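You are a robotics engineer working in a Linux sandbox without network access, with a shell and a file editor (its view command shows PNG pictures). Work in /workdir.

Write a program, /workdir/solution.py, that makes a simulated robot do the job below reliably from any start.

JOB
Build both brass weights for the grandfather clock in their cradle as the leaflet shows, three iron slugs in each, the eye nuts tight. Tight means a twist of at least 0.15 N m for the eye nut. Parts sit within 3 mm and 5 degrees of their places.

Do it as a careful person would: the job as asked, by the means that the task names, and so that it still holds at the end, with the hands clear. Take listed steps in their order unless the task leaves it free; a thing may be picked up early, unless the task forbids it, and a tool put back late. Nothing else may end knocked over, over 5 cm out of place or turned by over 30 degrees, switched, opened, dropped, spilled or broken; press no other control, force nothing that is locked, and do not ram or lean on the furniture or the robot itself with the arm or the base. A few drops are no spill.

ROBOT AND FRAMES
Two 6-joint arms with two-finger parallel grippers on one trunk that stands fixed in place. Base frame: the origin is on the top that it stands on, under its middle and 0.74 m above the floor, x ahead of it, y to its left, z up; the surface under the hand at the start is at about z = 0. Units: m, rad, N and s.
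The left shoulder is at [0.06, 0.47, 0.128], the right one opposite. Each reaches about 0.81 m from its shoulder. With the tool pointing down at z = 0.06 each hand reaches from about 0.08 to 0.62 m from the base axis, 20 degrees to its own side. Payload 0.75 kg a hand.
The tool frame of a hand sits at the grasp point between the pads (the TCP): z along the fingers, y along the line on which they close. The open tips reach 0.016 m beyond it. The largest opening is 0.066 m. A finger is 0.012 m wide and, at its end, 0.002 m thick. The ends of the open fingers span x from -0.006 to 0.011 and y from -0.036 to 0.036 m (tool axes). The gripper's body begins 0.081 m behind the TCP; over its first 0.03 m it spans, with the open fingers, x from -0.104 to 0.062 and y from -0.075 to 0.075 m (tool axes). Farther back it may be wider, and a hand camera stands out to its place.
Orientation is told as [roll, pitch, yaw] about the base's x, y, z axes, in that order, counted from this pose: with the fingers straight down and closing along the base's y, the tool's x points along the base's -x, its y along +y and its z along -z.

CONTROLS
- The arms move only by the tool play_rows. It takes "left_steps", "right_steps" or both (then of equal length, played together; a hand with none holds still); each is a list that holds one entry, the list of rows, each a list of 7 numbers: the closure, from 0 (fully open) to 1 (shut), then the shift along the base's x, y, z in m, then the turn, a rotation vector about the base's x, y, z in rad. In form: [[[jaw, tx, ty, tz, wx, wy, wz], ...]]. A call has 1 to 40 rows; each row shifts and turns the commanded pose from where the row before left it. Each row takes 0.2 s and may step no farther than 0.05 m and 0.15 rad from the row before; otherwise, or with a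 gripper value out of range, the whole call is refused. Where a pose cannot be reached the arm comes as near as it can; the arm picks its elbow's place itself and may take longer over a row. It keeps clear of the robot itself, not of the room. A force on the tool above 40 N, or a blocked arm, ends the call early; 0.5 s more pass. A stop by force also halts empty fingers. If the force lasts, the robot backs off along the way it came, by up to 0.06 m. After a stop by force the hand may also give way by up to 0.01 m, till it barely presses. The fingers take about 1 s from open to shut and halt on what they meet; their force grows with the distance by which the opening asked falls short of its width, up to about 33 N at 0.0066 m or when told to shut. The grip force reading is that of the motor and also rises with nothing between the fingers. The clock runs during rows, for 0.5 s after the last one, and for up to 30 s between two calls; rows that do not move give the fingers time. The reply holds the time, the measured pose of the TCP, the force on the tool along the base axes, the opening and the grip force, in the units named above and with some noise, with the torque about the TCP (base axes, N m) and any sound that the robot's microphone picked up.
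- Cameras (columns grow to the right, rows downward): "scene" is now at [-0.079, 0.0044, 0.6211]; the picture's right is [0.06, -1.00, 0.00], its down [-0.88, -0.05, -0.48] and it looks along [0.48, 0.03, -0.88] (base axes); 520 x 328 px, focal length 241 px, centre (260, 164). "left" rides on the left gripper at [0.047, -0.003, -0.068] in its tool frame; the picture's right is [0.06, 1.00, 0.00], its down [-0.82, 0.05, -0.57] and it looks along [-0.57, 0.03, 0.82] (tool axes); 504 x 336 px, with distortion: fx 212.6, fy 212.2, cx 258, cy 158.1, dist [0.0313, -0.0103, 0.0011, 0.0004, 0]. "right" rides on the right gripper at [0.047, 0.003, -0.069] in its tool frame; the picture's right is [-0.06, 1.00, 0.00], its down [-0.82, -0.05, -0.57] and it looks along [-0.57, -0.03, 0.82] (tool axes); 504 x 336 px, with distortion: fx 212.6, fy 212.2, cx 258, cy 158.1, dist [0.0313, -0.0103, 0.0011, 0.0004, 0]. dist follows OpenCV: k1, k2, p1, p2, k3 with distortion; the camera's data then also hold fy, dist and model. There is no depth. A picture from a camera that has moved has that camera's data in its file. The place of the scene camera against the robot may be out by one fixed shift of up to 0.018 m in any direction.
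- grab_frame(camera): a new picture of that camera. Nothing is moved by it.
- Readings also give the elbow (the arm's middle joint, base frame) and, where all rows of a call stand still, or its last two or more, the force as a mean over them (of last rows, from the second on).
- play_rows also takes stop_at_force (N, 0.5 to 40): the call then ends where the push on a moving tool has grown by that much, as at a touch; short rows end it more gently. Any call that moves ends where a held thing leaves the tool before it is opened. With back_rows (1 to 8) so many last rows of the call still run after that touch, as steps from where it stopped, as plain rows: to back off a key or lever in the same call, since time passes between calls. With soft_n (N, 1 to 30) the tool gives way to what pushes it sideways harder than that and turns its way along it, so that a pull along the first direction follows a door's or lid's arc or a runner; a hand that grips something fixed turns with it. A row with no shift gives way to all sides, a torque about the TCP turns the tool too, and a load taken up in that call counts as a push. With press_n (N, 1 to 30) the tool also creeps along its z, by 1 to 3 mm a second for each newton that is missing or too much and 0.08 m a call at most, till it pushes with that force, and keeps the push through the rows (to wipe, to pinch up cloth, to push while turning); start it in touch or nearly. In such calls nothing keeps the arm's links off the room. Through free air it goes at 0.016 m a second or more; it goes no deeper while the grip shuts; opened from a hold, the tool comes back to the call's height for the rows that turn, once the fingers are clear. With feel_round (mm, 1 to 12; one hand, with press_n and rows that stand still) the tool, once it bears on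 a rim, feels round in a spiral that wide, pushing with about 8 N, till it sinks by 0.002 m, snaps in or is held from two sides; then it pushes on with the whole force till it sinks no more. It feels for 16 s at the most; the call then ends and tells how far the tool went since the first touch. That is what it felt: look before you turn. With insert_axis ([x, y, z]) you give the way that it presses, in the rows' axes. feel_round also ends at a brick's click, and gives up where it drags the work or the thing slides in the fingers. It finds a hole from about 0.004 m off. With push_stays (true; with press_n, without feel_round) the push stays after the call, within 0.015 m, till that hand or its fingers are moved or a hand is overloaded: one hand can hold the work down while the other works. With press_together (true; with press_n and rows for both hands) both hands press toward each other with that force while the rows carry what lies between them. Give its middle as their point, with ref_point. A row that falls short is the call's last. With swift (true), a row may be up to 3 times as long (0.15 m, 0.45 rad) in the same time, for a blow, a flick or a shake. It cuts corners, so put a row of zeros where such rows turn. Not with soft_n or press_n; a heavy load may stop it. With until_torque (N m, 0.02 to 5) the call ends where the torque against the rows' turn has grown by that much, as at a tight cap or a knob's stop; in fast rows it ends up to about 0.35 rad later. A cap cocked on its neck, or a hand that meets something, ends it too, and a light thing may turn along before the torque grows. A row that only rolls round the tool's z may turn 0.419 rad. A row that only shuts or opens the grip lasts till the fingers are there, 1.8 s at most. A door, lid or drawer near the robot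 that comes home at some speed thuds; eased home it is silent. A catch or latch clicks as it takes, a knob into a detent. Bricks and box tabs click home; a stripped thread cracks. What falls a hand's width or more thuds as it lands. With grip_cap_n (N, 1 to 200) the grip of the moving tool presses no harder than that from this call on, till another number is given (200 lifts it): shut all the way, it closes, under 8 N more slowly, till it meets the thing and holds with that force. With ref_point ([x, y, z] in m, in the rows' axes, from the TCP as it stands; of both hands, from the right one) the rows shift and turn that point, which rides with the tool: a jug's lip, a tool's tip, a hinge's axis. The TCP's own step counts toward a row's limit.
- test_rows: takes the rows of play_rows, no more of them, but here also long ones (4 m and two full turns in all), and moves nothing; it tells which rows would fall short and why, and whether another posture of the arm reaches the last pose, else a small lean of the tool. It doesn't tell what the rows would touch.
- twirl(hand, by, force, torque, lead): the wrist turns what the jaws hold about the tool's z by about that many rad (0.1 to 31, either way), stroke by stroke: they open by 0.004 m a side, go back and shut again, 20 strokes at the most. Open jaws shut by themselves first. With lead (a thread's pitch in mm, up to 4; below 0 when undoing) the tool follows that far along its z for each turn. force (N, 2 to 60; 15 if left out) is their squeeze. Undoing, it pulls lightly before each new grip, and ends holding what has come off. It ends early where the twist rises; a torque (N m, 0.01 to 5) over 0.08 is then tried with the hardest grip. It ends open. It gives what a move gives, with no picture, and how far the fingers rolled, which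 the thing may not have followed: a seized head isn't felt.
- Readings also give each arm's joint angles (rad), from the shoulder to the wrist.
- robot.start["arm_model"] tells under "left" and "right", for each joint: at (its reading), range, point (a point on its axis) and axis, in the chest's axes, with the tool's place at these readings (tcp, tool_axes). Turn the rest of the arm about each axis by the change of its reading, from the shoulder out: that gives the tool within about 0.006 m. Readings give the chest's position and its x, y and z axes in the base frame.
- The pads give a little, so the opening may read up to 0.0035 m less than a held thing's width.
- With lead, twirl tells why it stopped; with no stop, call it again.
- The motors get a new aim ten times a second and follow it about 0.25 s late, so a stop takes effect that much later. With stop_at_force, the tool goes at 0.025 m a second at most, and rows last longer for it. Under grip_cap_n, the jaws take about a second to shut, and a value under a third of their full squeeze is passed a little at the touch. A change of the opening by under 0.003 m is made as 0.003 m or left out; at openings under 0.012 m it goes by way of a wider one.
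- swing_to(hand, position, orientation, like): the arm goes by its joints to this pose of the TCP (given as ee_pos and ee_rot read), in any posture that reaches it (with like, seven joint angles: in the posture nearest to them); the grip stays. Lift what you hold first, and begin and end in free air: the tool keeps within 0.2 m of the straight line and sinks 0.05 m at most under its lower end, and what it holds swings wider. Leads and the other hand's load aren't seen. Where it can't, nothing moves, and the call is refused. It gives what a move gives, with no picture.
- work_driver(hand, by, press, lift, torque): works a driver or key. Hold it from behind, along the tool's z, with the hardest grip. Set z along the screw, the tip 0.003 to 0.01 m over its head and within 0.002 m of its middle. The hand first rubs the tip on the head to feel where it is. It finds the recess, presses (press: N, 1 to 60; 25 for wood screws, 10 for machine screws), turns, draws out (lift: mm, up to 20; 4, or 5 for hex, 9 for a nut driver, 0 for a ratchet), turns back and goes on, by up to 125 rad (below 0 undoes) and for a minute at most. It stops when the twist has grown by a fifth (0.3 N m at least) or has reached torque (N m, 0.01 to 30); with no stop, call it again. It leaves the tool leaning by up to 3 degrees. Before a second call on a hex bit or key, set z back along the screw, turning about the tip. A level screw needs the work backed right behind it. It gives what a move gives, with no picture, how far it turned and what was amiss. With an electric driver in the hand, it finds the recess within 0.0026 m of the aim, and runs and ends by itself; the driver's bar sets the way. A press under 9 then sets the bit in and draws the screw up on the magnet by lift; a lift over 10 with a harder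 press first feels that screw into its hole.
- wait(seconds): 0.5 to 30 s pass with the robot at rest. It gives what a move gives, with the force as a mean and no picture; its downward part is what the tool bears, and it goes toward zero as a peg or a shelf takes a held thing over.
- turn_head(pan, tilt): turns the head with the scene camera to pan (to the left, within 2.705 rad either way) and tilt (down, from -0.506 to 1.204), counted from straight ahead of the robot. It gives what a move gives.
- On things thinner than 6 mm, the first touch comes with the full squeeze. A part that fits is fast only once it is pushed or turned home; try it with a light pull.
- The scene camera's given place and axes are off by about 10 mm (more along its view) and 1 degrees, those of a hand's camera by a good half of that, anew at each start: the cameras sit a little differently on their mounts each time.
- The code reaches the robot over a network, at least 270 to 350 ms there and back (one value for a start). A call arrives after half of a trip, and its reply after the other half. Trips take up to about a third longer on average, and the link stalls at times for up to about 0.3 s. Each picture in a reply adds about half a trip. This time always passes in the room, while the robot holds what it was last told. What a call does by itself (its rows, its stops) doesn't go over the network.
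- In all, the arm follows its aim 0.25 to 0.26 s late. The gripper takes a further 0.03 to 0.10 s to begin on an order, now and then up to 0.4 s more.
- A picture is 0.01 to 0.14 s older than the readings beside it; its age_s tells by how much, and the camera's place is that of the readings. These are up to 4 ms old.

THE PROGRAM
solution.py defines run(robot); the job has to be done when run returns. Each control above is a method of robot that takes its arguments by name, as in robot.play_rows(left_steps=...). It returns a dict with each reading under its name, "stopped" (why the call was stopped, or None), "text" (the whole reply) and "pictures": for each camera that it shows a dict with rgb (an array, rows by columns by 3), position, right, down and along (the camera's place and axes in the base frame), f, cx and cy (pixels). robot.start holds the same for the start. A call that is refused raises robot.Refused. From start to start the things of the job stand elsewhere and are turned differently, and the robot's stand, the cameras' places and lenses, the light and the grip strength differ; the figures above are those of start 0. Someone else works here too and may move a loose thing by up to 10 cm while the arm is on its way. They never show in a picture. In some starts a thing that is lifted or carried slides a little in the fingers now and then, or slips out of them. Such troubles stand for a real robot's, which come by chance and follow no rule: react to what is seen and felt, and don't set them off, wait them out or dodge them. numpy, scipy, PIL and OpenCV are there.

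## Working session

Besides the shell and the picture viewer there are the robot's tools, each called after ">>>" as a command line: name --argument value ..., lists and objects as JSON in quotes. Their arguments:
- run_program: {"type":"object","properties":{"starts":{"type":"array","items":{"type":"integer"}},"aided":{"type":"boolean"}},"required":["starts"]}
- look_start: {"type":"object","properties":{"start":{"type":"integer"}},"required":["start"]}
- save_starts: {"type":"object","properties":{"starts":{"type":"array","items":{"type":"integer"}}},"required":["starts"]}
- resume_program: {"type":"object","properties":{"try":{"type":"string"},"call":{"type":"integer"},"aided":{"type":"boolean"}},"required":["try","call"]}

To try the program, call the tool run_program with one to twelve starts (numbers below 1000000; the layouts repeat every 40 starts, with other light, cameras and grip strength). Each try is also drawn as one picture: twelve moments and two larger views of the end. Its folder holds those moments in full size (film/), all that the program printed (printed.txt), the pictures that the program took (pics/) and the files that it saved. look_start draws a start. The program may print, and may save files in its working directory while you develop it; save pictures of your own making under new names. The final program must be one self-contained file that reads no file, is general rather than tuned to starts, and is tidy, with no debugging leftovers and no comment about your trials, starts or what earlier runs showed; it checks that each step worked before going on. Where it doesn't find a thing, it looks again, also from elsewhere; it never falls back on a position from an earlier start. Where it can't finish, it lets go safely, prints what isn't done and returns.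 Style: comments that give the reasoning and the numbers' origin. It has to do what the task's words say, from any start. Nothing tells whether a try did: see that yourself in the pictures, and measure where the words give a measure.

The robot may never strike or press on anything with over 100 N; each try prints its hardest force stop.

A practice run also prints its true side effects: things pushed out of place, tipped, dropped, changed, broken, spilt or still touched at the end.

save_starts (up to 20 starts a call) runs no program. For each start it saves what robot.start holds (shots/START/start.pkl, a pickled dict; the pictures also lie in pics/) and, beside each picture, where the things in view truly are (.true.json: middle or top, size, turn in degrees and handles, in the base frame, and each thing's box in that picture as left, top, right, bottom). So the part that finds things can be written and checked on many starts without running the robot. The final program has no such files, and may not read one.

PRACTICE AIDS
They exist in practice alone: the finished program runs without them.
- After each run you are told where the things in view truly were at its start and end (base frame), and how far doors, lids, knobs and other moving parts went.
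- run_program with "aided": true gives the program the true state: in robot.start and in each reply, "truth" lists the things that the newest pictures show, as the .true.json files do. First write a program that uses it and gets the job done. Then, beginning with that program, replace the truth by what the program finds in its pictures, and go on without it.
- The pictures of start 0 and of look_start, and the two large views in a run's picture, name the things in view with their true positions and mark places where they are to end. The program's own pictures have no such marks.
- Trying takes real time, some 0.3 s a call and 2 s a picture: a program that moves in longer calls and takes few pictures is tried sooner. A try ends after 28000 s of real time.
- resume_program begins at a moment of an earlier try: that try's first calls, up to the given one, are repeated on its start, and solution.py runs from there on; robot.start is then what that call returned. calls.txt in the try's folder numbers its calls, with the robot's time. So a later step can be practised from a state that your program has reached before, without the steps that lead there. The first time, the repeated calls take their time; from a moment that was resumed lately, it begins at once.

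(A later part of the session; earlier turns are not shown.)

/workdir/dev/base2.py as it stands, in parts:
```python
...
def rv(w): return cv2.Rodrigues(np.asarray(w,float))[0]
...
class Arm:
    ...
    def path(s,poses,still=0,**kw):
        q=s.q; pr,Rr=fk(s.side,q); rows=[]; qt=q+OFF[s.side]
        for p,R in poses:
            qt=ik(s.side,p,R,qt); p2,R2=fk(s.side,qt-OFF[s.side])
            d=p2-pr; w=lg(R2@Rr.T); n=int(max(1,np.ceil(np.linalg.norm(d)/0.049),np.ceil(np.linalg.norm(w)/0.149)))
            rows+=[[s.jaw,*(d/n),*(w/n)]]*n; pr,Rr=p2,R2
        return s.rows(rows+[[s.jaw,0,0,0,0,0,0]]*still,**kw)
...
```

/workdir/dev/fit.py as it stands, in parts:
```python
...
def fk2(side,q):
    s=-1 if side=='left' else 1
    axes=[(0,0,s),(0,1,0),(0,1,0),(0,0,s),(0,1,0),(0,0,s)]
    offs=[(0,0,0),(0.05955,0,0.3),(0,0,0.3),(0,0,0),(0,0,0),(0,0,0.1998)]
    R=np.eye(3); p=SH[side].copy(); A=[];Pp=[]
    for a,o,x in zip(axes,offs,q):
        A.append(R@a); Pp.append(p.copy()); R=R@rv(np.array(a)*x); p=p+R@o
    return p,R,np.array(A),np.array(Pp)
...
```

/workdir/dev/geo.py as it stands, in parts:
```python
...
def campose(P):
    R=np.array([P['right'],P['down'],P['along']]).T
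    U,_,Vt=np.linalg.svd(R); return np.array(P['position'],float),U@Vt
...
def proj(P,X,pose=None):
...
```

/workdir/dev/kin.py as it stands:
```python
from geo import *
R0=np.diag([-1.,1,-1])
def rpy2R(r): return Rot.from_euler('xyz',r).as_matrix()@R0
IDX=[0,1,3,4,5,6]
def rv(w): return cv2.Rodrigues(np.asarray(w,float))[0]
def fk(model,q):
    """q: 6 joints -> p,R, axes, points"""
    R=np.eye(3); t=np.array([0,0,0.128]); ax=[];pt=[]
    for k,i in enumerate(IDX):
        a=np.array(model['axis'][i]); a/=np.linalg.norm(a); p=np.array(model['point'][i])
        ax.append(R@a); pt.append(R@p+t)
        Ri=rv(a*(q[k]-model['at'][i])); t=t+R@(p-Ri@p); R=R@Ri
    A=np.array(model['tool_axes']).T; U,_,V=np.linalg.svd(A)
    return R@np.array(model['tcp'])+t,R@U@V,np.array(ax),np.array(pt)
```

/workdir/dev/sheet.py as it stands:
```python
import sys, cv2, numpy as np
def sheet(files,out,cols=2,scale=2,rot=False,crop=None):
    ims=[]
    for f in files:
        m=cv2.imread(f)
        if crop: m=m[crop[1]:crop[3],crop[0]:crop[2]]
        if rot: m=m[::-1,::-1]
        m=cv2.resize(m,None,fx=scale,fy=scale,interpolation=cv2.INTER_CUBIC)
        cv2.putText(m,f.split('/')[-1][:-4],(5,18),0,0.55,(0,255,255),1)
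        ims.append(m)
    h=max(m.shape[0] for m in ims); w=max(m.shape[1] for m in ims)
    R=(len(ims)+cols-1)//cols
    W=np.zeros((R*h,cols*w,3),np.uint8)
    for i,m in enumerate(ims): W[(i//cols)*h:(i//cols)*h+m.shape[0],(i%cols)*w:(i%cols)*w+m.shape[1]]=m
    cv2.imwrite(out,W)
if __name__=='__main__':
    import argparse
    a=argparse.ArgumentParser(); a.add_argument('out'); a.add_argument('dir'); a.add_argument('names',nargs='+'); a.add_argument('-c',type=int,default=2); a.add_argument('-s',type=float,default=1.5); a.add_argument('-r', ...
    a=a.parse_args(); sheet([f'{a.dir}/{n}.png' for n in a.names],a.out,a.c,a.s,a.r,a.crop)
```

View /workdir/pics/cradle_b_z.png

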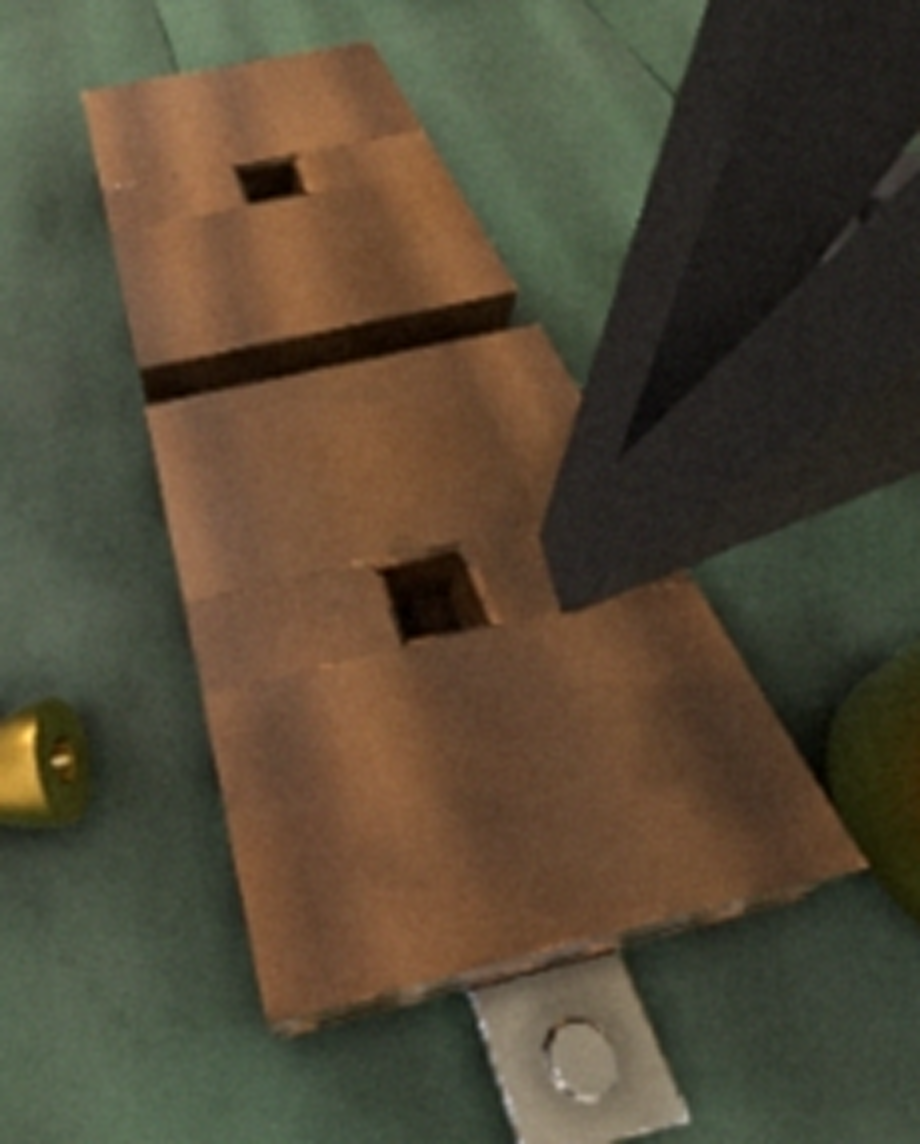

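View /workdir/pics/cradle_a_z.png

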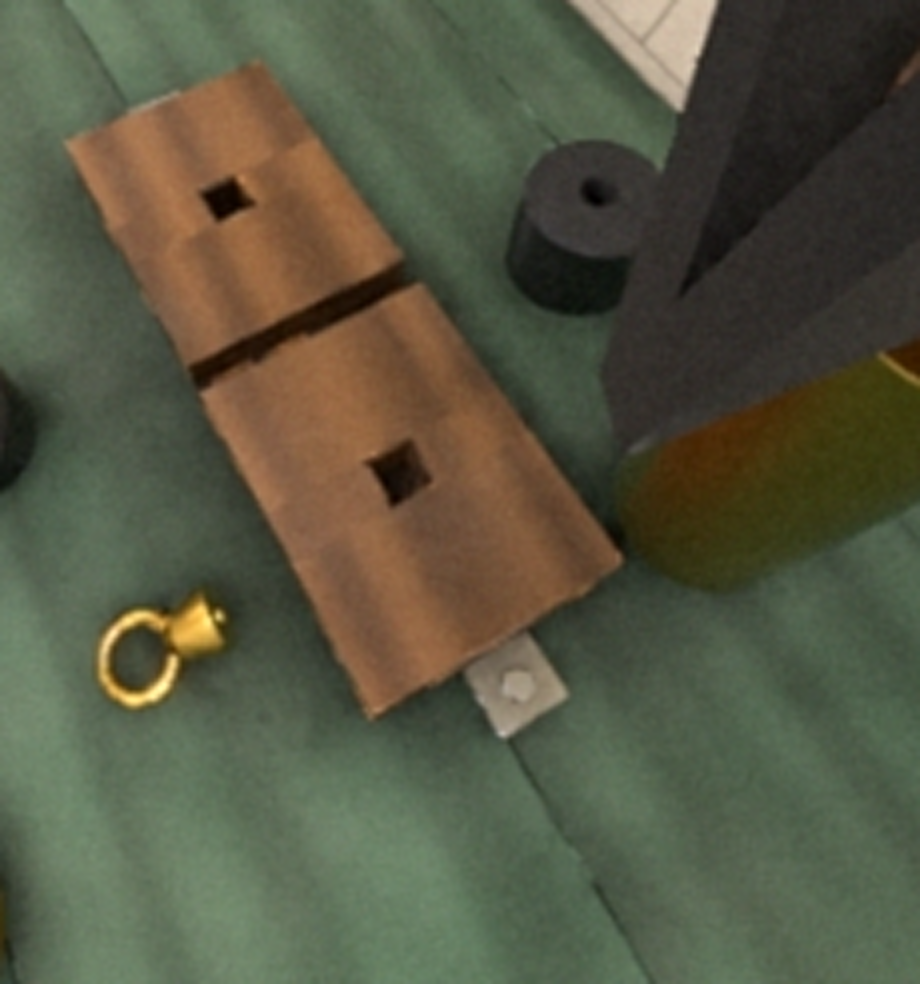

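```bash
cd /workdir; cat > dev/an5.py <<'E'
import sys; sys.path.insert(0,'dev')
from fit import *
L={l[0]:l for l in pickle.load(open('runs/005_start0/log.pkl','rb'))}
x=np.r_[np.radians([-1.7,-.27,-.15,2.33,2.42,4.36]),[.002,-.0025,.0037],np.radians([-.63,-.07,-.33])]
def pose(l):
    P=l[2];q=np.array(l[3]['right_joint angles'])[IDX]
    p,R,_,_=fk2('right',q); t,Rc=campose(P); mt=R.T@(t-p); mR=R.T@Rc
    p2,R2,_,_=fk2('right',q+x[:6]); return p2+R2@(mt+x[6:9]),R2@rv(x[9:12])@mR
A=[(66,143),(260,60),(404,262),(191,370),(203,395),(421,284),(624,561),(370,716),(198,197),(232,173),(256,202),(219,221),(364,462),(412,438),(433,483),(392,507)]
B=[(82,93),(372,42),(517,291),(139,370),(146,407),(541,323),(869,868),(272,1036),(233,165),(295,155),(307,195),(247,204),(379,568),(457,548),(490,625),(403,644)]
def px(p,o): return np.array([503-((p[0]+.5)/4-.5+o[0]),335-((p[1]+.5)/4-.5+o[1])])
a,b=L['cradle_a'],L['cradle_b']
for p,q in zip(A,B):
    f=lambda X:np.r_[proj(a[2],X,pose(a))[0]-px(p,(165,90)),proj(b[2],X,pose(b))[0]-px(q,(180,50))]
    r=least_squares(f,[0.275,-0.02,0.026]); r2=least_squares(lambda X:f(np.r_[X,0.026]),[0.275,-0.02]); print((r.x*1000).round(1),r.fun.round(1),(r2.x*1000).round(1))
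E
python3 dev/an5.py
```

```text
[240.3  91.7  26.1] [-0.1  0.1  0.1 -0.1] [240.3  91.8]
[323.5  91.4  25.2] [-0.5  0.1  0.3 -0. ] [323.1  90.2]
[319.2 -20.4  28.6] [-0.1  0.   0.1  0. ] [320.6 -18.3]
[238.7 -20.2  29.5] [-0.2  0.1  0.1 -0.1] [238.8 -17.3]
[238.4 -29.6  28.6] [-0.3  0.2  0.2 -0.1] [238.4 -27.6]
[319.3 -31.3  29.4] [-0.4  0.   0.2  0. ] [321.2 -28.7]
[ 318.2 -137.1   27.4] [-0. -0.  0.  0.] [ 319. -137.]
[ 236.  -135.2    4.6] [-0.3 -0.6  0.   0.3] [ 236.4 -136.4]
[271.5  40.   30. ] [-0.5  0.3  0.4 -0.1] [272.4  44.8]
[288.8  47.8  24.2] [-0.8  0.3  0.6 -0.1] [288.2  45.7]
[288.5  32.1  23.4] [ 0.4 -0.2 -0.3  0.1] [287.7  29.3]
[272.8  29.5  26.3] [ 0.2 -0.1 -0.2  0. ] [272.9  29.8]
[272.1 -72.7  21.4] [-0.5  0.2  0.3 -0.1] [271.1 -74.8]
[286.8 -73.6  23.2] [ 1.1 -0.2 -0.6  0. ] [285.9 -74.9]
[285.  -90.3  26.1] [-0.1  0.   0.1  0. ] [285.1 -90.3]
[269.9 -90.8  28.5] [ 0. -0. -0.  0.] [270.5 -89.9]
```

```bash
cd /workdir; cat > dev/base3.py <<'E'
import numpy as np, pickle, json, cv2
from scipy.spatial.transform import Rotation as Rot
np.set_printoptions(precision=4,suppress=True,linewidth=220)
R0=np.diag([-1.,1,-1]); IDX=[0,1,3,4,5,6]; D=np.radians; UP=np.array([0,0,1.])
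def rv(w): return cv2.Rodrigues(np.asarray(w,float))[0]
def lg(R): return Rot.from_matrix(R).as_rotvec()
def rpy2R(r): return Rot.from_euler('xyz',r).as_matrix()@R0
def Rz(a): return rv([0,0,a])
def Ry(a): return rv([0,a,0])
def tool(az,tilt=0.,roll=0.): return Rz(az)@Ry(-tilt)@R0@Rz(roll)
SH={'left':np.array([0.06,0.47,0.128]),'right':np.array([0.06,-0.47,0.128])}
OFF={'left':D([2.77,0.48,-0.47,-5.77,-1.89,-0.19]),'right':D([-1.7,-0.27,-0.15,2.33,2.42,4.2])}
MOUNT={'left':(np.array([.0013,-.0028,.0036]),D([0,.3,.06])),'right':(np.array([.002,-.0025,.0037]),D([-.63,-.07,-.33]))}
def chain(side,q):
    s=-1 if side=='left' else 1
    axes=[(0,0,s),(0,1,0),(0,1,0),(0,0,s),(0,1,0),(0,0,s)]
    offs=[(0,0,0),(0.05955,0,0.3),(0,0,0.3),(0,0,0),(0,0,0),(0,0,0.1998)]
    R=np.eye(3); p=SH[side].copy(); A=[];Pp=[]
    for a,o,x in zip(axes,offs,q):
        A.append(R@a); Pp.append(p.copy()); R=R@rv(np.array(a)*x); p=p+R@o
    return p,R,np.array(A),np.array(Pp)
def fk(side,q): return chain(side,q)[:2]
def jac(side,q):
    p,R,A,Pp=chain(side,q); return np.vstack([np.cross(A,p-Pp).T,A.T])
def ik(side,p,R,like):
    s=-1 if side=='left' else 1
    w=p-R[:,2]*0.1998-SH[side]; az=np.arctan2(w[1],w[0]); r=np.hypot(w[0],w[1]); d=np.hypot(r,w[2]); L=np.hypot(0.05955,0.3)
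    assert d<L+0.3,('reach',p,d)
    e=np.arctan2(r,w[2]); up=e-np.arccos((L*L+d*d-0.09)/(2*L*d)); fo=e+np.arccos((0.09+d*d-L*L)/(0.6*d))
    q2=up-np.arctan2(0.05955,0.3); M=(Rz(az)@Ry(fo)).T@R
    c=[]
    for f in (1,-1):
        b=f*np.arccos(np.clip(M[2,2],-1,1)); a=np.arctan2(f*M[1,2],f*M[0,2]); g=np.arctan2(f*M[2,1],-f*M[2,0])
        c.append(np.array([s*az,q2,fo-q2,s*a,b,s*g]))
    return min(c,key=lambda q:np.abs(q-like).sum())
LOG=[];MLOG=[]
KP=np.array([22,50,70,12,12,12.]); H=np.array([4.5,10,5,2,2,3])*1e-3
class Arm:
    def __init__(s,robot,side,jaw=None,load=0.):
        s.r=robot; s.side=side; s.last=robot.start; s.quiet=False; s.load=load
        s.jaw=jaw if jaw is not None else (0. if robot.start[side+'_opening']>0.064 else 1.)
        s.bias=np.zeros(6); s.off=OFF[side]; s.sync()
    def sync(s):
        s.c=s.qr+s.lead(s.q); p,R=fk(s.side,s.c)
        s.last=s.r.swing_to(hand=s.side,position=p.tolist(),orientation=Rot.from_matrix(R@R0).as_euler('xyz').tolist(),like=s.last[s.side+'_joint angles']); s.note('sync')
    @property
    def qr(s): return ik(s.side,np.array(s.last[s.side+'_ee_pos']),rpy2R(s.last[s.side+'_ee_rot']),np.array(s.last[s.side+'_joint angles'])[IDX])
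    @property
    def q(s): return s.qr+s.off
    @property
    def p(s): return fk(s.side,s.q)[0]
    @property
    def R(s): return fk(s.side,s.q)[1]
    @property
    def F(s): return np.array(s.last[s.side+'_ft_force'])
    def lead(s,q,f=None): return s.bias+jac(s.side,q)[:3].T@(UP*s.load+(0 if f is None else np.array(f)))/KP
    def az(s,p): d=np.array(p)[:2]-SH[s.side][:2]; return np.arctan2(d[1],d[0])
    def send(s,cs,still=0,**kw):
        rows=[]; pr,Rr=fk(s.side,s.c)
        for c in cs:
            p2,R2=fk(s.side,c); d=p2-pr; w=lg(R2@Rr.T); n=int(max(1,np.ceil(np.linalg.norm(d)/0.049),np.ceil(np.linalg.norm(w)/0.149)))
            rows+=[[float(x) for x in (s.jaw,*(d/n),*(w/n))]]*n; pr,Rr=p2,R2; s.c=c
        rows+=[[s.jaw,0,0,0,0,0,0]]*still
        for i in range(0,len(rows),40):
            s.last=s.r.play_rows(**{s.side+'_steps':[rows[i:i+40]]},**kw)
            if s.last['stopped']: break
        s.note('')
        return s.last
    def note(s,tag):
        l=s.last;k=s.side
        MLOG.append((k,tag,s.c.copy(),s.qr,np.r_[l[k+'_ft_force'],l[k+'_wrist_torque']],s.load,l['clock']))
        if s.quiet and not l['stopped']: return
        extra=[x for x in l['text'].split('\n') if not x.startswith(('clock','left_','right_','chest','head','left joints','right joints'))]
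        print(tag,k[0],l['clock'],'p',(s.p*1000).round(1),'z',s.R[:,2].round(3),'F',l[k+'_ft_force'],'T',l[k+'_wrist_torque'],'o',l[k+'_opening'],l[k+'_gripper_force'],'e',((s.c-s.qr)*1000).round(0),l['stopped'] or '',extra or '')
    def joints(s,qs,still=0,learn=0.8,f=None,**kw):
        prev=s.q; cs=[]
        for q in qs:
            sg=np.clip((q-prev)/0.0015,-1,1); prev=q
            cs.append(q-s.off+s.lead(q,f)+H*sg)
        s.send(cs,still,**kw)
        if learn and not s.last['stopped']: s.bias=s.bias+learn*(qs[-1]-s.q)
    def go(s,p,R=None,step=0.03,rstep=0.1,**kw):
        p0,Ra=s.p,s.R
        if R is None: R=Ra
        d=np.array(p,float)-p0; w=lg(R@Ra.T)
        n=int(max(1,np.ceil(np.linalg.norm(d)/step),np.ceil(np.linalg.norm(w)/rstep)))
        q=s.q; qs=[]
        for t in np.arange(1,n+1)/n: q=ik(s.side,p0+d*t,rv(w*t)@Ra,q); qs.append(q)
        kw.setdefault('still',1)
        s.joints(qs,**kw)
    def swing(s,p,R,like=None,**kw):
        q0=s.q; q1=ik(s.side,np.array(p,float),R,q0 if like is None else like); n=int(np.ceil(np.abs(q1-q0).max()/0.09))+1
        kw.setdefault('still',2)
        s.joints([q0+(q1-q0)*t for t in np.arange(1,n+1)/n],**kw)
    def fine(s,p,R,tol=0.0005,n=6):
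        E=[]; qq=s.quiet; s.quiet=True
        for i in range(n+1):
            E.append(np.linalg.norm(s.p-p))
            if i==n or E[-1]<tol and np.linalg.norm(lg(R@s.R.T))<0.006: break
            s.go(p,R)
        s.quiet=qq
        print('  fine',(np.array(E)*1000).round(1),np.degrees(lg(s.R@R.T)).round(2),'bias',(s.bias*1000).round(0))
    def grip(s,j,n=1,**kw):
        s.jaw=j; return s.send([],n,**kw)
    def pic(s,name,cam=None):
        cam=cam or s.side
        g=s.r.grab_frame(camera=cam); P=g['pictures'][cam]
        LOG.append((name,cam,P,{k:v for k,v in s.last.items() if k not in('pictures','text','truth')},g.get('truth')))
        cv2.imwrite(name+'.png',P['rgb'][:,:,::-1]); s.seen=g.get('truth')
        return P
    def view(s,X,az,elev,dist):
        R=tool(az,D(55)-elev); a=R@[-0.574,0,0.818]
        return np.array(X)-a*dist-R@[0.047,0,-0.068],R
    def show(s,name,near):
        T=[t for t in (s.seen or []) if t['name']==name]
        if T:
            t=min(T,key=lambda t:np.linalg.norm(np.array(t['centre'])-near)); print('   TRUTH',name,t['centre'],'yaw',t['yaw'],'tilt',t['tilt'],t['foot_top_z']); return t
def run(robot):
    try: main(robot)
    finally: pickle.dump(LOG,open('log.pkl','wb')); pickle.dump(MLOG,open('mlog.pkl','wb'))
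SEAT={'L':np.array([0.280,0.0375,0.026]),'R':np.array([0.2785,-0.0825,0.026])}
E
cat dev/base3.py - > solution.py <<'E'
def main(robot):
    L=Arm(robot,'left'); Rr=Arm(robot,'right')
    Rr.go([0.33,-0.3,0.3],tool(0.6,0.3))
    for k,(xy,yaw,seat) in enumerate([((0.16,0.117),-7,'R'),((0.492,0.391),69,'L')]):
        t=D(40); S=SEAT[seat]; h=0.09
        azp=D(-68); az0=L.az(xy); az0+=((azp+D(yaw+1)-az0+D(45))%D(90))-D(45); print('az',np.degrees([az0,azp]))
        R=tool(az0,t); P=np.r_[xy,h]; back=np.r_[np.cos(az0),np.sin(az0),0]*0.045
        L.swing(P-back+UP*0.15,R); L.go(P-back,R); L.fine(P-back,R); L.go(P,R); L.fine(P,R); L.pic(f'sp{k}_pre')
        L.grip(1); L.load=1.2; L.go(P+UP*0.13,R); L.pic(f'sp{k}_up')
        R=tool(azp,t); P=S+UP*h
        L.go(np.r_[S[:2],0.22],R); L.go(P+UP*0.05,R); L.fine(P+UP*0.05,R)
        B=S+UP*0.057
        for j,(az,el,d) in enumerate([(100,5,0.15),(60,5,0.15)]):
            if k==0: break
            p,Rv=Rr.view(B,D(az),D(el+10),d); p[2]+=0.0
            Rr.go(p+UP*0.15,Rv)
            Rr.pic(f'sp{k}_o{j}')
        Rr.swing(*Rr.view(B,D(75),D(30),0.25)); Rr.pic(f'sp{k}_obs'); Rr.show('weight spindle',S+UP*0.13)
        L.go(P+UP*0.006,R); L.fine(P+UP*0.006,R); Rr.last=L.last; Rr.pic(f'sp{k}_obs1'); Rr.show('weight spindle',S+UP*0.09)
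        for dz in np.arange(0.003,-0.022,-0.003): L.go(P+UP*dz,R,learn=0)
        Rr.last=L.last; Rr.pic(f'sp{k}_obs2'); Rr.show('weight spindle',S+UP*0.09)
        L.load=0; L.go(L.p,R,learn=0); L.grip(0.5); back=np.r_[np.cos(azp),np.sin(azp),0]*0.05
        L.go(L.p-back+UP*0.02,R); L.go(L.p+UP*0.17,R); L.grip(0)
        Rr.last=L.last; Rr.pic(f'sp{k}_obs3'); Rr.show('weight spindle',S+UP*0.09)
        Rr.go([0.33,-0.3,0.3],tool(0.6,0.3))
E
python3 - <<'E'
import re
s=open('/workdir/solution.py').read()
a=s.index("        for j,(az,el,d)"); b=s.index("        Rr.swing(*Rr.view")
open('/workdir/solution.py','w').write(s[:a]+s[b:])
E
```

```text
(no output)
```

>>> run_program --starts '[0]' --aided true

```text
start 0: the program ran to its end; ended at 156 s after 106 calls; force stops 0; side effects: none; picture: runs/009_start0/film.png
truly, at the start (base frame, m): weight spindle middle [0.492, 0.391, 0.087], turned 69.0 degrees; iron slug middle [0.175, 0.237, 0.021], turned 1.0 degrees; iron slug middle [0.268, 0.457, 0.021], turned -2.0 degrees; iron slug middle [0.162, 0.009, 0.021], turned 44.0 degrees; brass shell middle [0.364, -0.131, 0.069], turned -153.0 degrees; brass top middle [0.351, -0.426, 0.008], turned -176.0 degrees; weight spindle middle [0.16, 0.117, 0.087], turned -7.0 degrees; iron slug middle [-0.003, 0.132, 0.021], turned -162.0 degrees; iron slug middle [0.257, 0.262, 0.021], turned -21.0 degrees; iron slug middle [0.383, -0.034, 0.021], turned -165.0 degrees; brass shell middle [0.429, -0.305, 0.069], turned -112.0 degrees; brass top middle [0.103, -0.12, 0.008], turned 139.0 degrees; eye nut middle [0.208, -0.379, 0.006], turned -3.0 degrees; eye nut middle [0.193, -0.086, 0.006], turned -95.0 degrees; parts board middle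 [0.39, 0.26, 0.009], turned -90.0 degrees; leaflet middle [0.558, 0.031, 0.133], turned -91.0 degrees
truly, at the end (base frame, m): weight spindle middle [0.285, 0.026, 0.111], turned 4.0 degrees; iron slug middle [0.175, 0.237, 0.021], turned 1.0 degrees; iron slug middle [0.268, 0.457, 0.021], turned -2.0 degrees; iron slug middle [0.162, 0.009, 0.021], turned 44.0 degrees; brass shell middle [0.364, -0.131, 0.069], turned -153.0 degrees; brass top middle [0.351, -0.426, 0.008], turned -176.0 degrees; weight spindle middle [0.28, -0.08, 0.097], turned 3.0 degrees; iron slug middle [-0.003, 0.132, 0.021], turned -162.0 degrees; iron slug middle [0.257, 0.262, 0.021], turned -21.0 degrees; iron slug middle [0.383, -0.034, 0.021], turned -165.0 degrees; brass shell middle [0.429, -0.305, 0.069], turned -112.0 degrees; brass top middle [0.103, -0.12, 0.008], turned 139.0 degrees; eye nut middle [0.208, -0.379, 0.006], turned -3.0 degrees; eye nut middle [0.193, -0.086, 0.006], turned -95.0 degrees; leaflet middle [0.558, 0.031, 0.133], turned -91.0 degrees; parts board middle [0.39, 0.26, 0.009], turned -90.0 degrees
7.]  
  fine [5.3 1.3 1.8 1.7 2.1 1.  0.5] [0.23 0.03 0.22] bias [ -4.  -3. -13.   8.   5. -13.]
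   TRUTH weight spindle [0.283, 0.032, 0.117] yaw 3.0 tilt 1 [0.029, 0.205]
 l 133.1 p [280.7  35.3 121.1] z [ 0.242 -0.6   -0.762] F [-0.8, -0.1, 0.3] T [0.09, 0.11, 0.02] o 0.0047 32.7 e [ -8.  -7.  -6.  10.  -9. -15.]  
 l 134.5 p [281.3  34.7 119.6] z [ 0.244 -0.601 -0.761] F [0.5, -1.2, 1.3] T [0.12, 0.07, -0.01] o 0.0047 33.2 e [ -7.  -6.  -2.  15. -12. -19.]  
 l 135.8 p [280.9  34.3 116.4] z [ 0.241 -0.603 -0.76 ] F [-0.5, -1.4, 1.6] T [0.14, 0.08, 0.0] o 0.0047 33.1 e [ -7.  -6.  -3.   4. -10.  -7.]  
 l 137.1 p [281.6  33.7 116.1] z [ 0.245 -0.608 -0.755] F [-0.3, -0.7, 4.4] T [0.2, 0.12, 0.03] o 0.005 32.4 e [-6. -2. -2. -1. -7.  2.]  
 l 138.4 p [282.3  33.  116. ] z [ 0.247 -0.614 -0.75 ] F [0.6, -0.2, 6.5] T [0.22, 0.14, -0.01] o 0.005 33.1 e [-2.  2.  0. -8. -6. 10.]  
 l 139.7 p [282.7  32.5 116.1] z [ 0.253 -0.619 -0.744] F [0.2, 0.8, 8.0] T [0.15, 0.15, 0.0] o 0.005 33.0 e [ 1.  7. -0. -1. -1. -4.]  
 l 140.9 p [282.9  31.5 115.8] z [ 0.252 -0.624 -0.74 ] F [-0.9, 0.5, 10.7] T [0.17, 0.08, -0.03] o 0.005 33.6 e [ -2.  10.   3. -11.  -2.   6.]  
 l 142.2 p [283.6  30.1 115.8] z [ 0.255 -0.63  -0.734] F [-1.0, 0.4, 12.1] T [0.11, 0.11, 0.0] o 0.005 33.0 e [ -0.  13.   6. -18.   0.  17.]  
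 l 143.6 p [284.4  28.9 115.6] z [ 0.261 -0.635 -0.727] F [-0.4, 1.5, 13.5] T [0.0, 0.1, -0.04] o 0.005 33.1 e [ -1.  16.   7. -13.   9.  10.]  
   TRUTH weight spindle [0.287, 0.022, 0.112] yaw 4.0 tilt 3 [0.022, 0.201]
 l 145.5 p [284.7  26.4 116.3] z [ 0.241 -0.6   -0.763] F [-2.1, 3.2, 3.5] T [-0.3, -0.14, -0.06] o 0.005 32.9 e [ -3.   2. -11.   1.  10.  -1.]  
 l 147.0 p [283.8  27.8 110.8] z [ 0.233 -0.589 -0.774] F [-1.1, 0.9, 0.6] T [-0.06, -0.04, 0.06] o 0.033 0.1 e [ -2.  -6. -12.   1.   2.   0.]  
 l 148.6 p [265.4  75.7 128.8] z [ 0.234 -0.588 -0.774] F [2.3, -5.7, -0.5] T [-0.08, -0.04, 0.04] o 0.033 0.0 e [ -4. -16.  -5.   7.  -6. -13.]  
 l 150.8 p [265.5  75.4 292. ] z [ 0.234 -0.588 -0.774] F [-1.2, 0.8, -3.1] T [-0.08, -0.06, 0.02] o 0.033 0.1 e [  1. -10. -26.   0.   1.  -4.]  
 l 152.3 p [266.   75.8 294.3] z [ 0.237 -0.588 -0.773] F [-1.1, 1.3, -1.8] T [0.1, 0.02, -0.02] o 0.066 0.0 e [  2.  -9. -20.   3.  -4.  -2.]  
   TRUTH weight spindle [0.285, 0.026, 0.111] yaw 4.0 tilt 0 [0.024, 0.199]
 r 156.0 p [ 327.1 -300.6  299.5] z [ 0.239  0.168 -0.956] F [-2.6, -0.7, -3.9] T [0.07, -0.01, 0.02] o 0.066 0.2 e [ -9.  -4. -16.  -0.  -3.   2.]
```

```bash
cd /workdir; cut -c1-210 runs/009_start0/printed.txt | head -75; python3 dev/sheet.py pics/s1.png runs/009_start0 sp0_obs sp0_obs1 sp0_obs2 sp1_obs sp1_obs1 sp1_obs2 -c 3 -s 2.5 -r --crop 150 60 370 280
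```

```text
sync l 0.9 p [316.7 163.1 254.6] z [ 0.083  0.056 -0.995] F [0.0, -0.9, 1.9] T [0.02, -0.04, -0.04] o 0.066 0.1 e [-1. -6. -1.  1.  1. -2.]  
sync r 2.1 p [ 335.1 -114.9  213.2] z [-0.07  -0.025 -0.997] F [-0.6, 0.6, 2.1] T [0.02, 0.0, 0.0] o 0.066 0.0 e [ 0. -8. -2.  1. -0.  0.]  
 r 4.9 p [ 329.7 -300.7  294.6] z [ 0.233  0.161 -0.959] F [3.2, 3.2, 3.2] T [-0.07, 0.02, -0.1] o 0.066 0.1 e [ -2. -13.  -8.   1.   1.  -2.]  
az [-74. -68.]
 l 8.4 p [147.7 162.2 235.6] z [ 0.17  -0.609 -0.775] F [2.2, -4.2, 2.6] T [0.11, 0.08, 0.04] o 0.066 0.1 e [ 12. -12.  -2. -10.  -7.   6.]  
 l 10.5 p [145.4 158.9  87.4] z [ 0.171 -0.612 -0.772] F [2.0, -0.4, 3.2] T [0.12, 0.02, -0.06] o 0.066 0.1 e [  2.  -4.   3. -11.  -7.  14.]  
  fine [3.7 1.7 3.4 1.1 2.7 1.8 2.2] [ 0.41 -0.18 -0.1 ] bias [  3. -12. -10.  -5.  -3.   8.]
 l 19.9 p [159.  116.4  87.7] z [ 0.176 -0.614 -0.77 ] F [-4.1, 4.5, 0.1] T [-0.04, -0.01, 0.03] o 0.066 0.1 e [ -5. -10. -14.   9.  -4.  -9.]  
  fine [2.6 3.7 2.1 2.8 1.1 1.2 2. ] [-0.08  0.35  0.2 ] bias [  2. -16.  -5.  -8.   1.   7.]
 l 30.2 p [160.8 115.8  88. ] z [ 0.177 -0.62  -0.764] F [0.5, -0.2, 1.1] T [-0.04, -0.02, -0.04] o 0.0046 32.8 e [ -2. -10.  -6.   1.   6.   2.]  
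 l 32.4 p [161.9 118.7 224.6] z [ 0.187 -0.626 -0.757] F [0.2, -0.1, -6.2] T [-0.09, -0.04, 0.04] o 0.0047 32.7 e [  7. -22. -19.  -0.  -8.  -3.]  
 l 35.6 p [274.7 -82.2 216.4] z [ 0.238 -0.598 -0.765] F [-3.8, 8.1, -4.6] T [-0.09, -0.04, -0.04] o 0.0049 33.0 e [ -6.  -4. -41.  -3.  10.   6.]  
 l 37.2 p [279.8 -84.6 170.2] z [ 0.243 -0.601 -0.761] F [-0.7, -1.0, 2.4] T [0.13, 0.03, 0.0] o 0.0049 32.9 e [ -4.  -7. -12.  -2.  -2.   7.]  
  fine [4.8 1.7 3.7 2.9 2.6 2.1 2.6] [ 0.08 -0.42  0.66] bias [ -1. -11. -11.   8.   9.  -7.]
 r 48.1 p [ 240.6 -222.   167.5] z [ 0.11   0.404 -0.908] F [3.2, 2.6, 1.2] T [-0.05, 0.01, -0.02] o 0.066 0.1 e [  1. -13.   2.   9.  -6. -14.]  
   TRUTH weight spindle [0.281, -0.079, 0.166] yaw 4.0 tilt 1 [0.079, 0.254]
 l 50.2 p [277.8 -83.8 128.8] z [ 0.242 -0.606 -0.757] F [-0.6, -1.3, 1.7] T [0.11, 0.12, 0.06] o 0.0049 33.0 e [ -4.  -6. -10.   6.  -5.  -8.]  
  fine [7.  0.5 2.9 1.7 1.1 1.7 1.4] [-0.22 -0.05 -0.11] bias [-1. -5. -8. -8. 10. 12.]
   TRUTH weight spindle [0.279, -0.081, 0.122] yaw 3.0 tilt 0 [0.035, 0.21]
 l 60.1 p [279.3 -82.1 119.9] z [ 0.246 -0.595 -0.765] F [1.0, -0.6, 0.4] T [0.11, 0.03, -0.07] o 0.0049 33.0 e [  1.  -7. -10.   0.  -5.   1.]  
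 l 61.5 p [279.5 -82.8 116.9] z [ 0.244 -0.594 -0.766] F [-0.4, -0.7, 1.3] T [0.16, 0.03, -0.04] o 0.0049 32.9 e [ -2. -10.  -4.   1.  -9.  -3.]  
 l 62.8 p [279.2 -82.4 113.3] z [ 0.242 -0.595 -0.766] F [1.0, -1.7, 0.9] T [0.11, 0.09, 0.06] o 0.0049 33.2 e [-0. -9. -8. -4. -6.  1.]  
 l 64.1 p [279.4 -82.9 110.9] z [ 0.242 -0.596 -0.766] F [1.1, -0.3, 1.0] T [0.07, 0.09, 0.01] o 0.0049 32.3 e [  2. -10.  -5.  -5.  -8.   3.]  
 l 65.3 p [279.8 -83.4 109.4] z [ 0.245 -0.598 -0.763] F [0.5, 0.2, 2.5] T [0.19, 0.04, -0.03] o 0.0049 32.8 e [ 2. -9. -4. -1. -7.  0.]  
 l 66.6 p [279.7 -84.  108.7] z [ 0.245 -0.602 -0.76 ] F [0.1, -1.2, 2.6] T [0.14, 0.05, 0.0] o 0.0049 32.4 e [ 1. -6. -3. -3. -5.  1.]  
 l 67.9 p [279.  -83.8 103.5] z [ 0.243 -0.601 -0.762] F [0.7, -2.1, 1.1] T [-0.01, -0.02, 0.02] o 0.0048 32.9 e [ 0. -8. -5. -6. -3.  4.]  
 l 69.3 p [278.6 -82.9  99.7] z [ 0.239 -0.599 -0.765] F [-0.1, -2.1, 1.0] T [0.07, 0.06, 0.0] o 0.0049 33.1 e [  0.  -7.  -7. -15.  -6.  14.]  
 l 70.6 p [279.1 -83.1  98.1] z [ 0.243 -0.6   -0.762] F [0.0, 0.7, 5.6] T [0.23, 0.17, -0.03] o 0.0049 32.5 e [  3.  -5.  -8. -10.  -4.  11.]  
   TRUTH weight spindle [0.28, -0.08, 0.097] yaw 3.0 tilt 0 [0.01, 0.185]
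 l 72.5 p [279.1 -82.5  97.8] z [ 0.242 -0.598 -0.764] F [-1.7, 3.8, 5.0] T [-0.08, -0.09, 0.0] o 0.0049 33.0 e [ -1.   7. -19.  -7.  19.  10.]  
 l 74.1 p [278.2 -79.7  88.2] z [ 0.235 -0.575 -0.783] F [-1.5, 3.5, 2.0] T [-0.09, 0.02, 0.02] o 0.0329 0.0 e [ -2.  -6. -17.  -1.   0.   5.]  
 l 75.5 p [259.6 -30.8  97.8] z [ 0.232 -0.576 -0.783] F [4.2, -7.1, -1.4] T [0.16, 0.0, -0.08] o 0.0329 0.1 e [  2. -31.  -4. -12.  -2.  19.]  
 l 78.0 p [262.4 -27.  263.5] z [ 0.25  -0.581 -0.774] F [-0.2, 0.1, -4.1] T [-0.1, 0.02, 0.02] o 0.0329 0.1 e [  4. -26. -24.   3.   0.  -4.]  
 l 79.6 p [261.8 -27.4 265.8] z [ 0.25  -0.585 -0.772] F [-0.2, 0.9, -3.3] T [-0.1, -0.03, 0.1] o 0.0659 0.2 e [  4. -24. -21.   1.  -1.  -2.]  
   TRUTH weight spindle [0.28, -0.08, 0.097] yaw 3.0 tilt 0 [0.01, 0.185]
 r 82.9 p [ 331.4 -299.   294.3] z [ 0.228  0.161 -0.96 ] F [-4.0, -1.6, -4.5] T [0.05, -0.03, 0.1] o 0.066 0.1 e [ -5.  -7. -14.  -1.  -1.   5.]  
az [  2. -68.]
 l 86.7 p [448.5 391.7 248.4] z [ 0.656  0.022 -0.754] F [6.0, -0.2, 1.6] T [0.02, 0.06, -0.07] o 0.0659 0.1 e [  6. -18.  -0.  -2.  -5.  10.]  
 l 89.2 p [446.9 386.7  89.3] z [ 0.637  0.012 -0.771] F [0.9, 0.5, 3.0] T [0.07, 0.1, 0.02] o 0.0659 0.1 e [ 11.  -2.   1. -43.  -1.  55.]  
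  fine [2.8 2.2 1.6 3.  0.6 1.9 0.5] [-0.   -0.16 -0.11] bias [  3. -10. -10.  -2.   2.   1.]
 l 98.8 p [489.  391.6  86.5] z [ 0.634  0.027 -0.773] F [-5.9, 0.0, -0.5] T [0.0, -0.02, 0.06] o 0.0659 0.0 e [ -4.  -1. -22.   4.  -1.  -4.]  
  fine [4.6 0.5] [-0.02  0.15 -0.18] bias [  2. -12. -15.  -9.  -1.  12.]
 l 102.5 p [493.  392.2  90.9] z [ 0.641  0.026 -0.767] F [-0.9, 1.2, -0.2] T [0.01, 0.07, 0.01] o 0.0047 33.5 e [ -1. -19. -15.  -7. -10.  12.]  
 l 104.6 p [494.1 393.1 227.5] z [ 0.661  0.023 -0.75 ] F [0.5, 0.0, -5.4] T [-0.05, -0.09, 0.05] o 0.0047 33.3 e [  9. -23. -22.  -4.  -2.   3.]  
 l 109.0 p [276.   36.2 217.6] z [ 0.238 -0.595 -0.768] F [-3.4, 6.5, -4.7] T [-0.04, -0.05, 0.02] o 0.0047 32.3 e [  0.  -7. -29.   6.  -0. -14.]  
 l 110.5 p [282.6  35.  169.7] z [ 0.246 -0.605 -0.757] F [0.9, -0.8, 1.6] T [0.11, 0.07, -0.01] o 0.0047 33.4 e [-4. -8. -9.  0.  1. -3.]  
  fine [5.1 0.7 0.9 3.  0.7 1.3 0.9] [ 0.52 -0.14 -0.2 ] bias [ -0.  -5. -10.   1.   4.   1.]
 r 121.3 p [ 243.  -100.7  164.3] z [ 0.11   0.406 -0.907] F [0.0, -0.1, 2.8] T [-0.11, 0.01, -0.04] o 0.066 0.1 e [  1. -13.   2.   7.  -3. -12.]  
   TRUTH weight spindle [0.282, 0.032, 0.162] yaw 2.0 tilt 1 [0.074, 0.25]
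 l 123.3 p [281.6  34.4 126. ] z [ 0.246 -0.601 -0.761] F [0.0, -0.1, 2.9] T [0.14, 0.08, -0.01] o 0.0047 33.4 e [ -3.  -9.   1.  16. -13. -17.]  
  fine [5.3 1.3 1.8 1.7 2.1 1.  0.5] [0.23 0.03 0.22] bias [ -4.  -3. -13.   8.   5. -13.]
   TRUTH weight spindle [0.283, 0.032, 0.117] yaw 3.0 tilt 1 [0.029, 0.205]
 l 133.1 p [280.7  35.3 121.1] z [ 0.242 -0.6   -0.762] F [-0.8, -0.1, 0.3] T [0.09, 0.11, 0.02] o 0.0047 32.7 e [ -8.  -7.  -6.  10.  -9. -15.]  
 l 134.5 p [281.3  34.7 119.6] z [ 0.244 -0.601 -0.761] F [0.5, -1.2, 1.3] T [0.12, 0.07, -0.01] o 0.0047 33.2 e [ -7.  -6.  -2.  15. -12. -19.]  
 l 135.8 p [280.9  34.3 116.4] z [ 0.241 -0.603 -0.76 ] F [-0.5, -1.4, 1.6] T [0.14, 0.08, 0.0] o 0.0047 33.1 e [ -7.  -6.  -3.   4. -10.  -7.]  
 l 137.1 p [281.6  33.7 116.1] z [ 0.245 -0.608 -0.755] F [-0.3, -0.7, 4.4] T [0.2, 0.12, 0.03] o 0.005 32.4 e [-6. -2. -2. -1. -7.  2.]  
 l 138.4 p [282.3  33.  116. ] z [ 0.247 -0.614 -0.75 ] F [0.6, -0.2, 6.5] T [0.22, 0.14, -0.01] o 0.005 33.1 e [-2.  2.  0. -8. -6. 10.]  
 l 139.7 p [282.7  32.5 116.1] z [ 0.253 -0.619 -0.744] F [0.2, 0.8, 8.0] T [0.15, 0.15, 0.0] o 0.005 33.0 e [ 1.  7. -0. -1. -1. -4.]  
 l 140.9 p [282.9  31.5 115.8] z [ 0.252 -0.624 -0.74 ] F [-0.9, 0.5, 10.7] T [0.17, 0.08, -0.03] o 0.005 33.6 e [ -2.  10.   3. -11.  -2.   6.]  
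 l 142.2 p [283.6  30.1 115.8] z [ 0.255 -0.63  -0.734] F [-1.0, 0.4, 12.1] T [0.11, 0.11, 0.0] o 0.005 33.0 e [ -0.  13.   6. -18.   0.  17.]  
 l 143.6 p [284.4  28.9 115.6] z [ 0.261 -0.635 -0.727] F [-0.4, 1.5, 13.5] T [0.0, 0.1, -0.04] o 0.005 33.1 e [ -1.  16.   7. -13.   9.  10.]  
   TRUTH weight spindle [0.287, 0.022, 0.112] yaw 4.0 tilt 3 [0.022, 0.201]
 l 145.5 p [284.7  26.4 116.3] z [ 0.241 -0.6   -0.763] F [-2.1, 3.2, 3.5] T [-0.3, -0.14, -0.06] o 0.005 32.9 e [ -3.   2. -11.   1.  10.  -1.]  
 l 147.0 p [283.8  27.8 110.8] z [ 0.233 -0.589 -0.774] F [-1.1, 0.9, 0.6] T [-0.06, -0.04, 0.06] o 0.033 0.1 e [ -2.  -6. -12.   1.   2.   0.]  
 l 148.6 p [265.4  75.7 128.8] z [ 0.234 -0.588 -0.774] F [2.3, -5.7, -0.5] T [-0.08, -0.04, 0.04] o 0.033 0.0 e [ -4. -16.  -5.   7.  -6. -13.]  
 l 150.8 p [265.5  75.4 292. ] z [ 0.234 -0.588 -0.774] F [-1.2, 0.8, -3.1] T [-0.08, -0.06, 0.02] o 0.033 0.1 e [  1. -10. -26.   0.   1.  -4.]  
 l 152.3 p [266.   75.8 294.3] z [ 0.237 -0.588 -0.773] F [-1.1, 1.3, -1.8] T [0.1, 0.02, -0.02] o 0.066 0.0 e [  2.  -9. -20.   3.  -4.  -2.]  
   TRUTH weight spindle [0.285, 0.026, 0.111] yaw 4.0 tilt 0 [0.024, 0.199]
 r 156.0 p [ 327.1 -300.6  299.5] z [ 0.239  0.168 -0.956] F [-2.6, -0.7, -3.9] T [0.07, -0.01, 0.02] o 0.066 0.2 e [ -9.  -4. -16.  -0.  -3.   2.]  
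```

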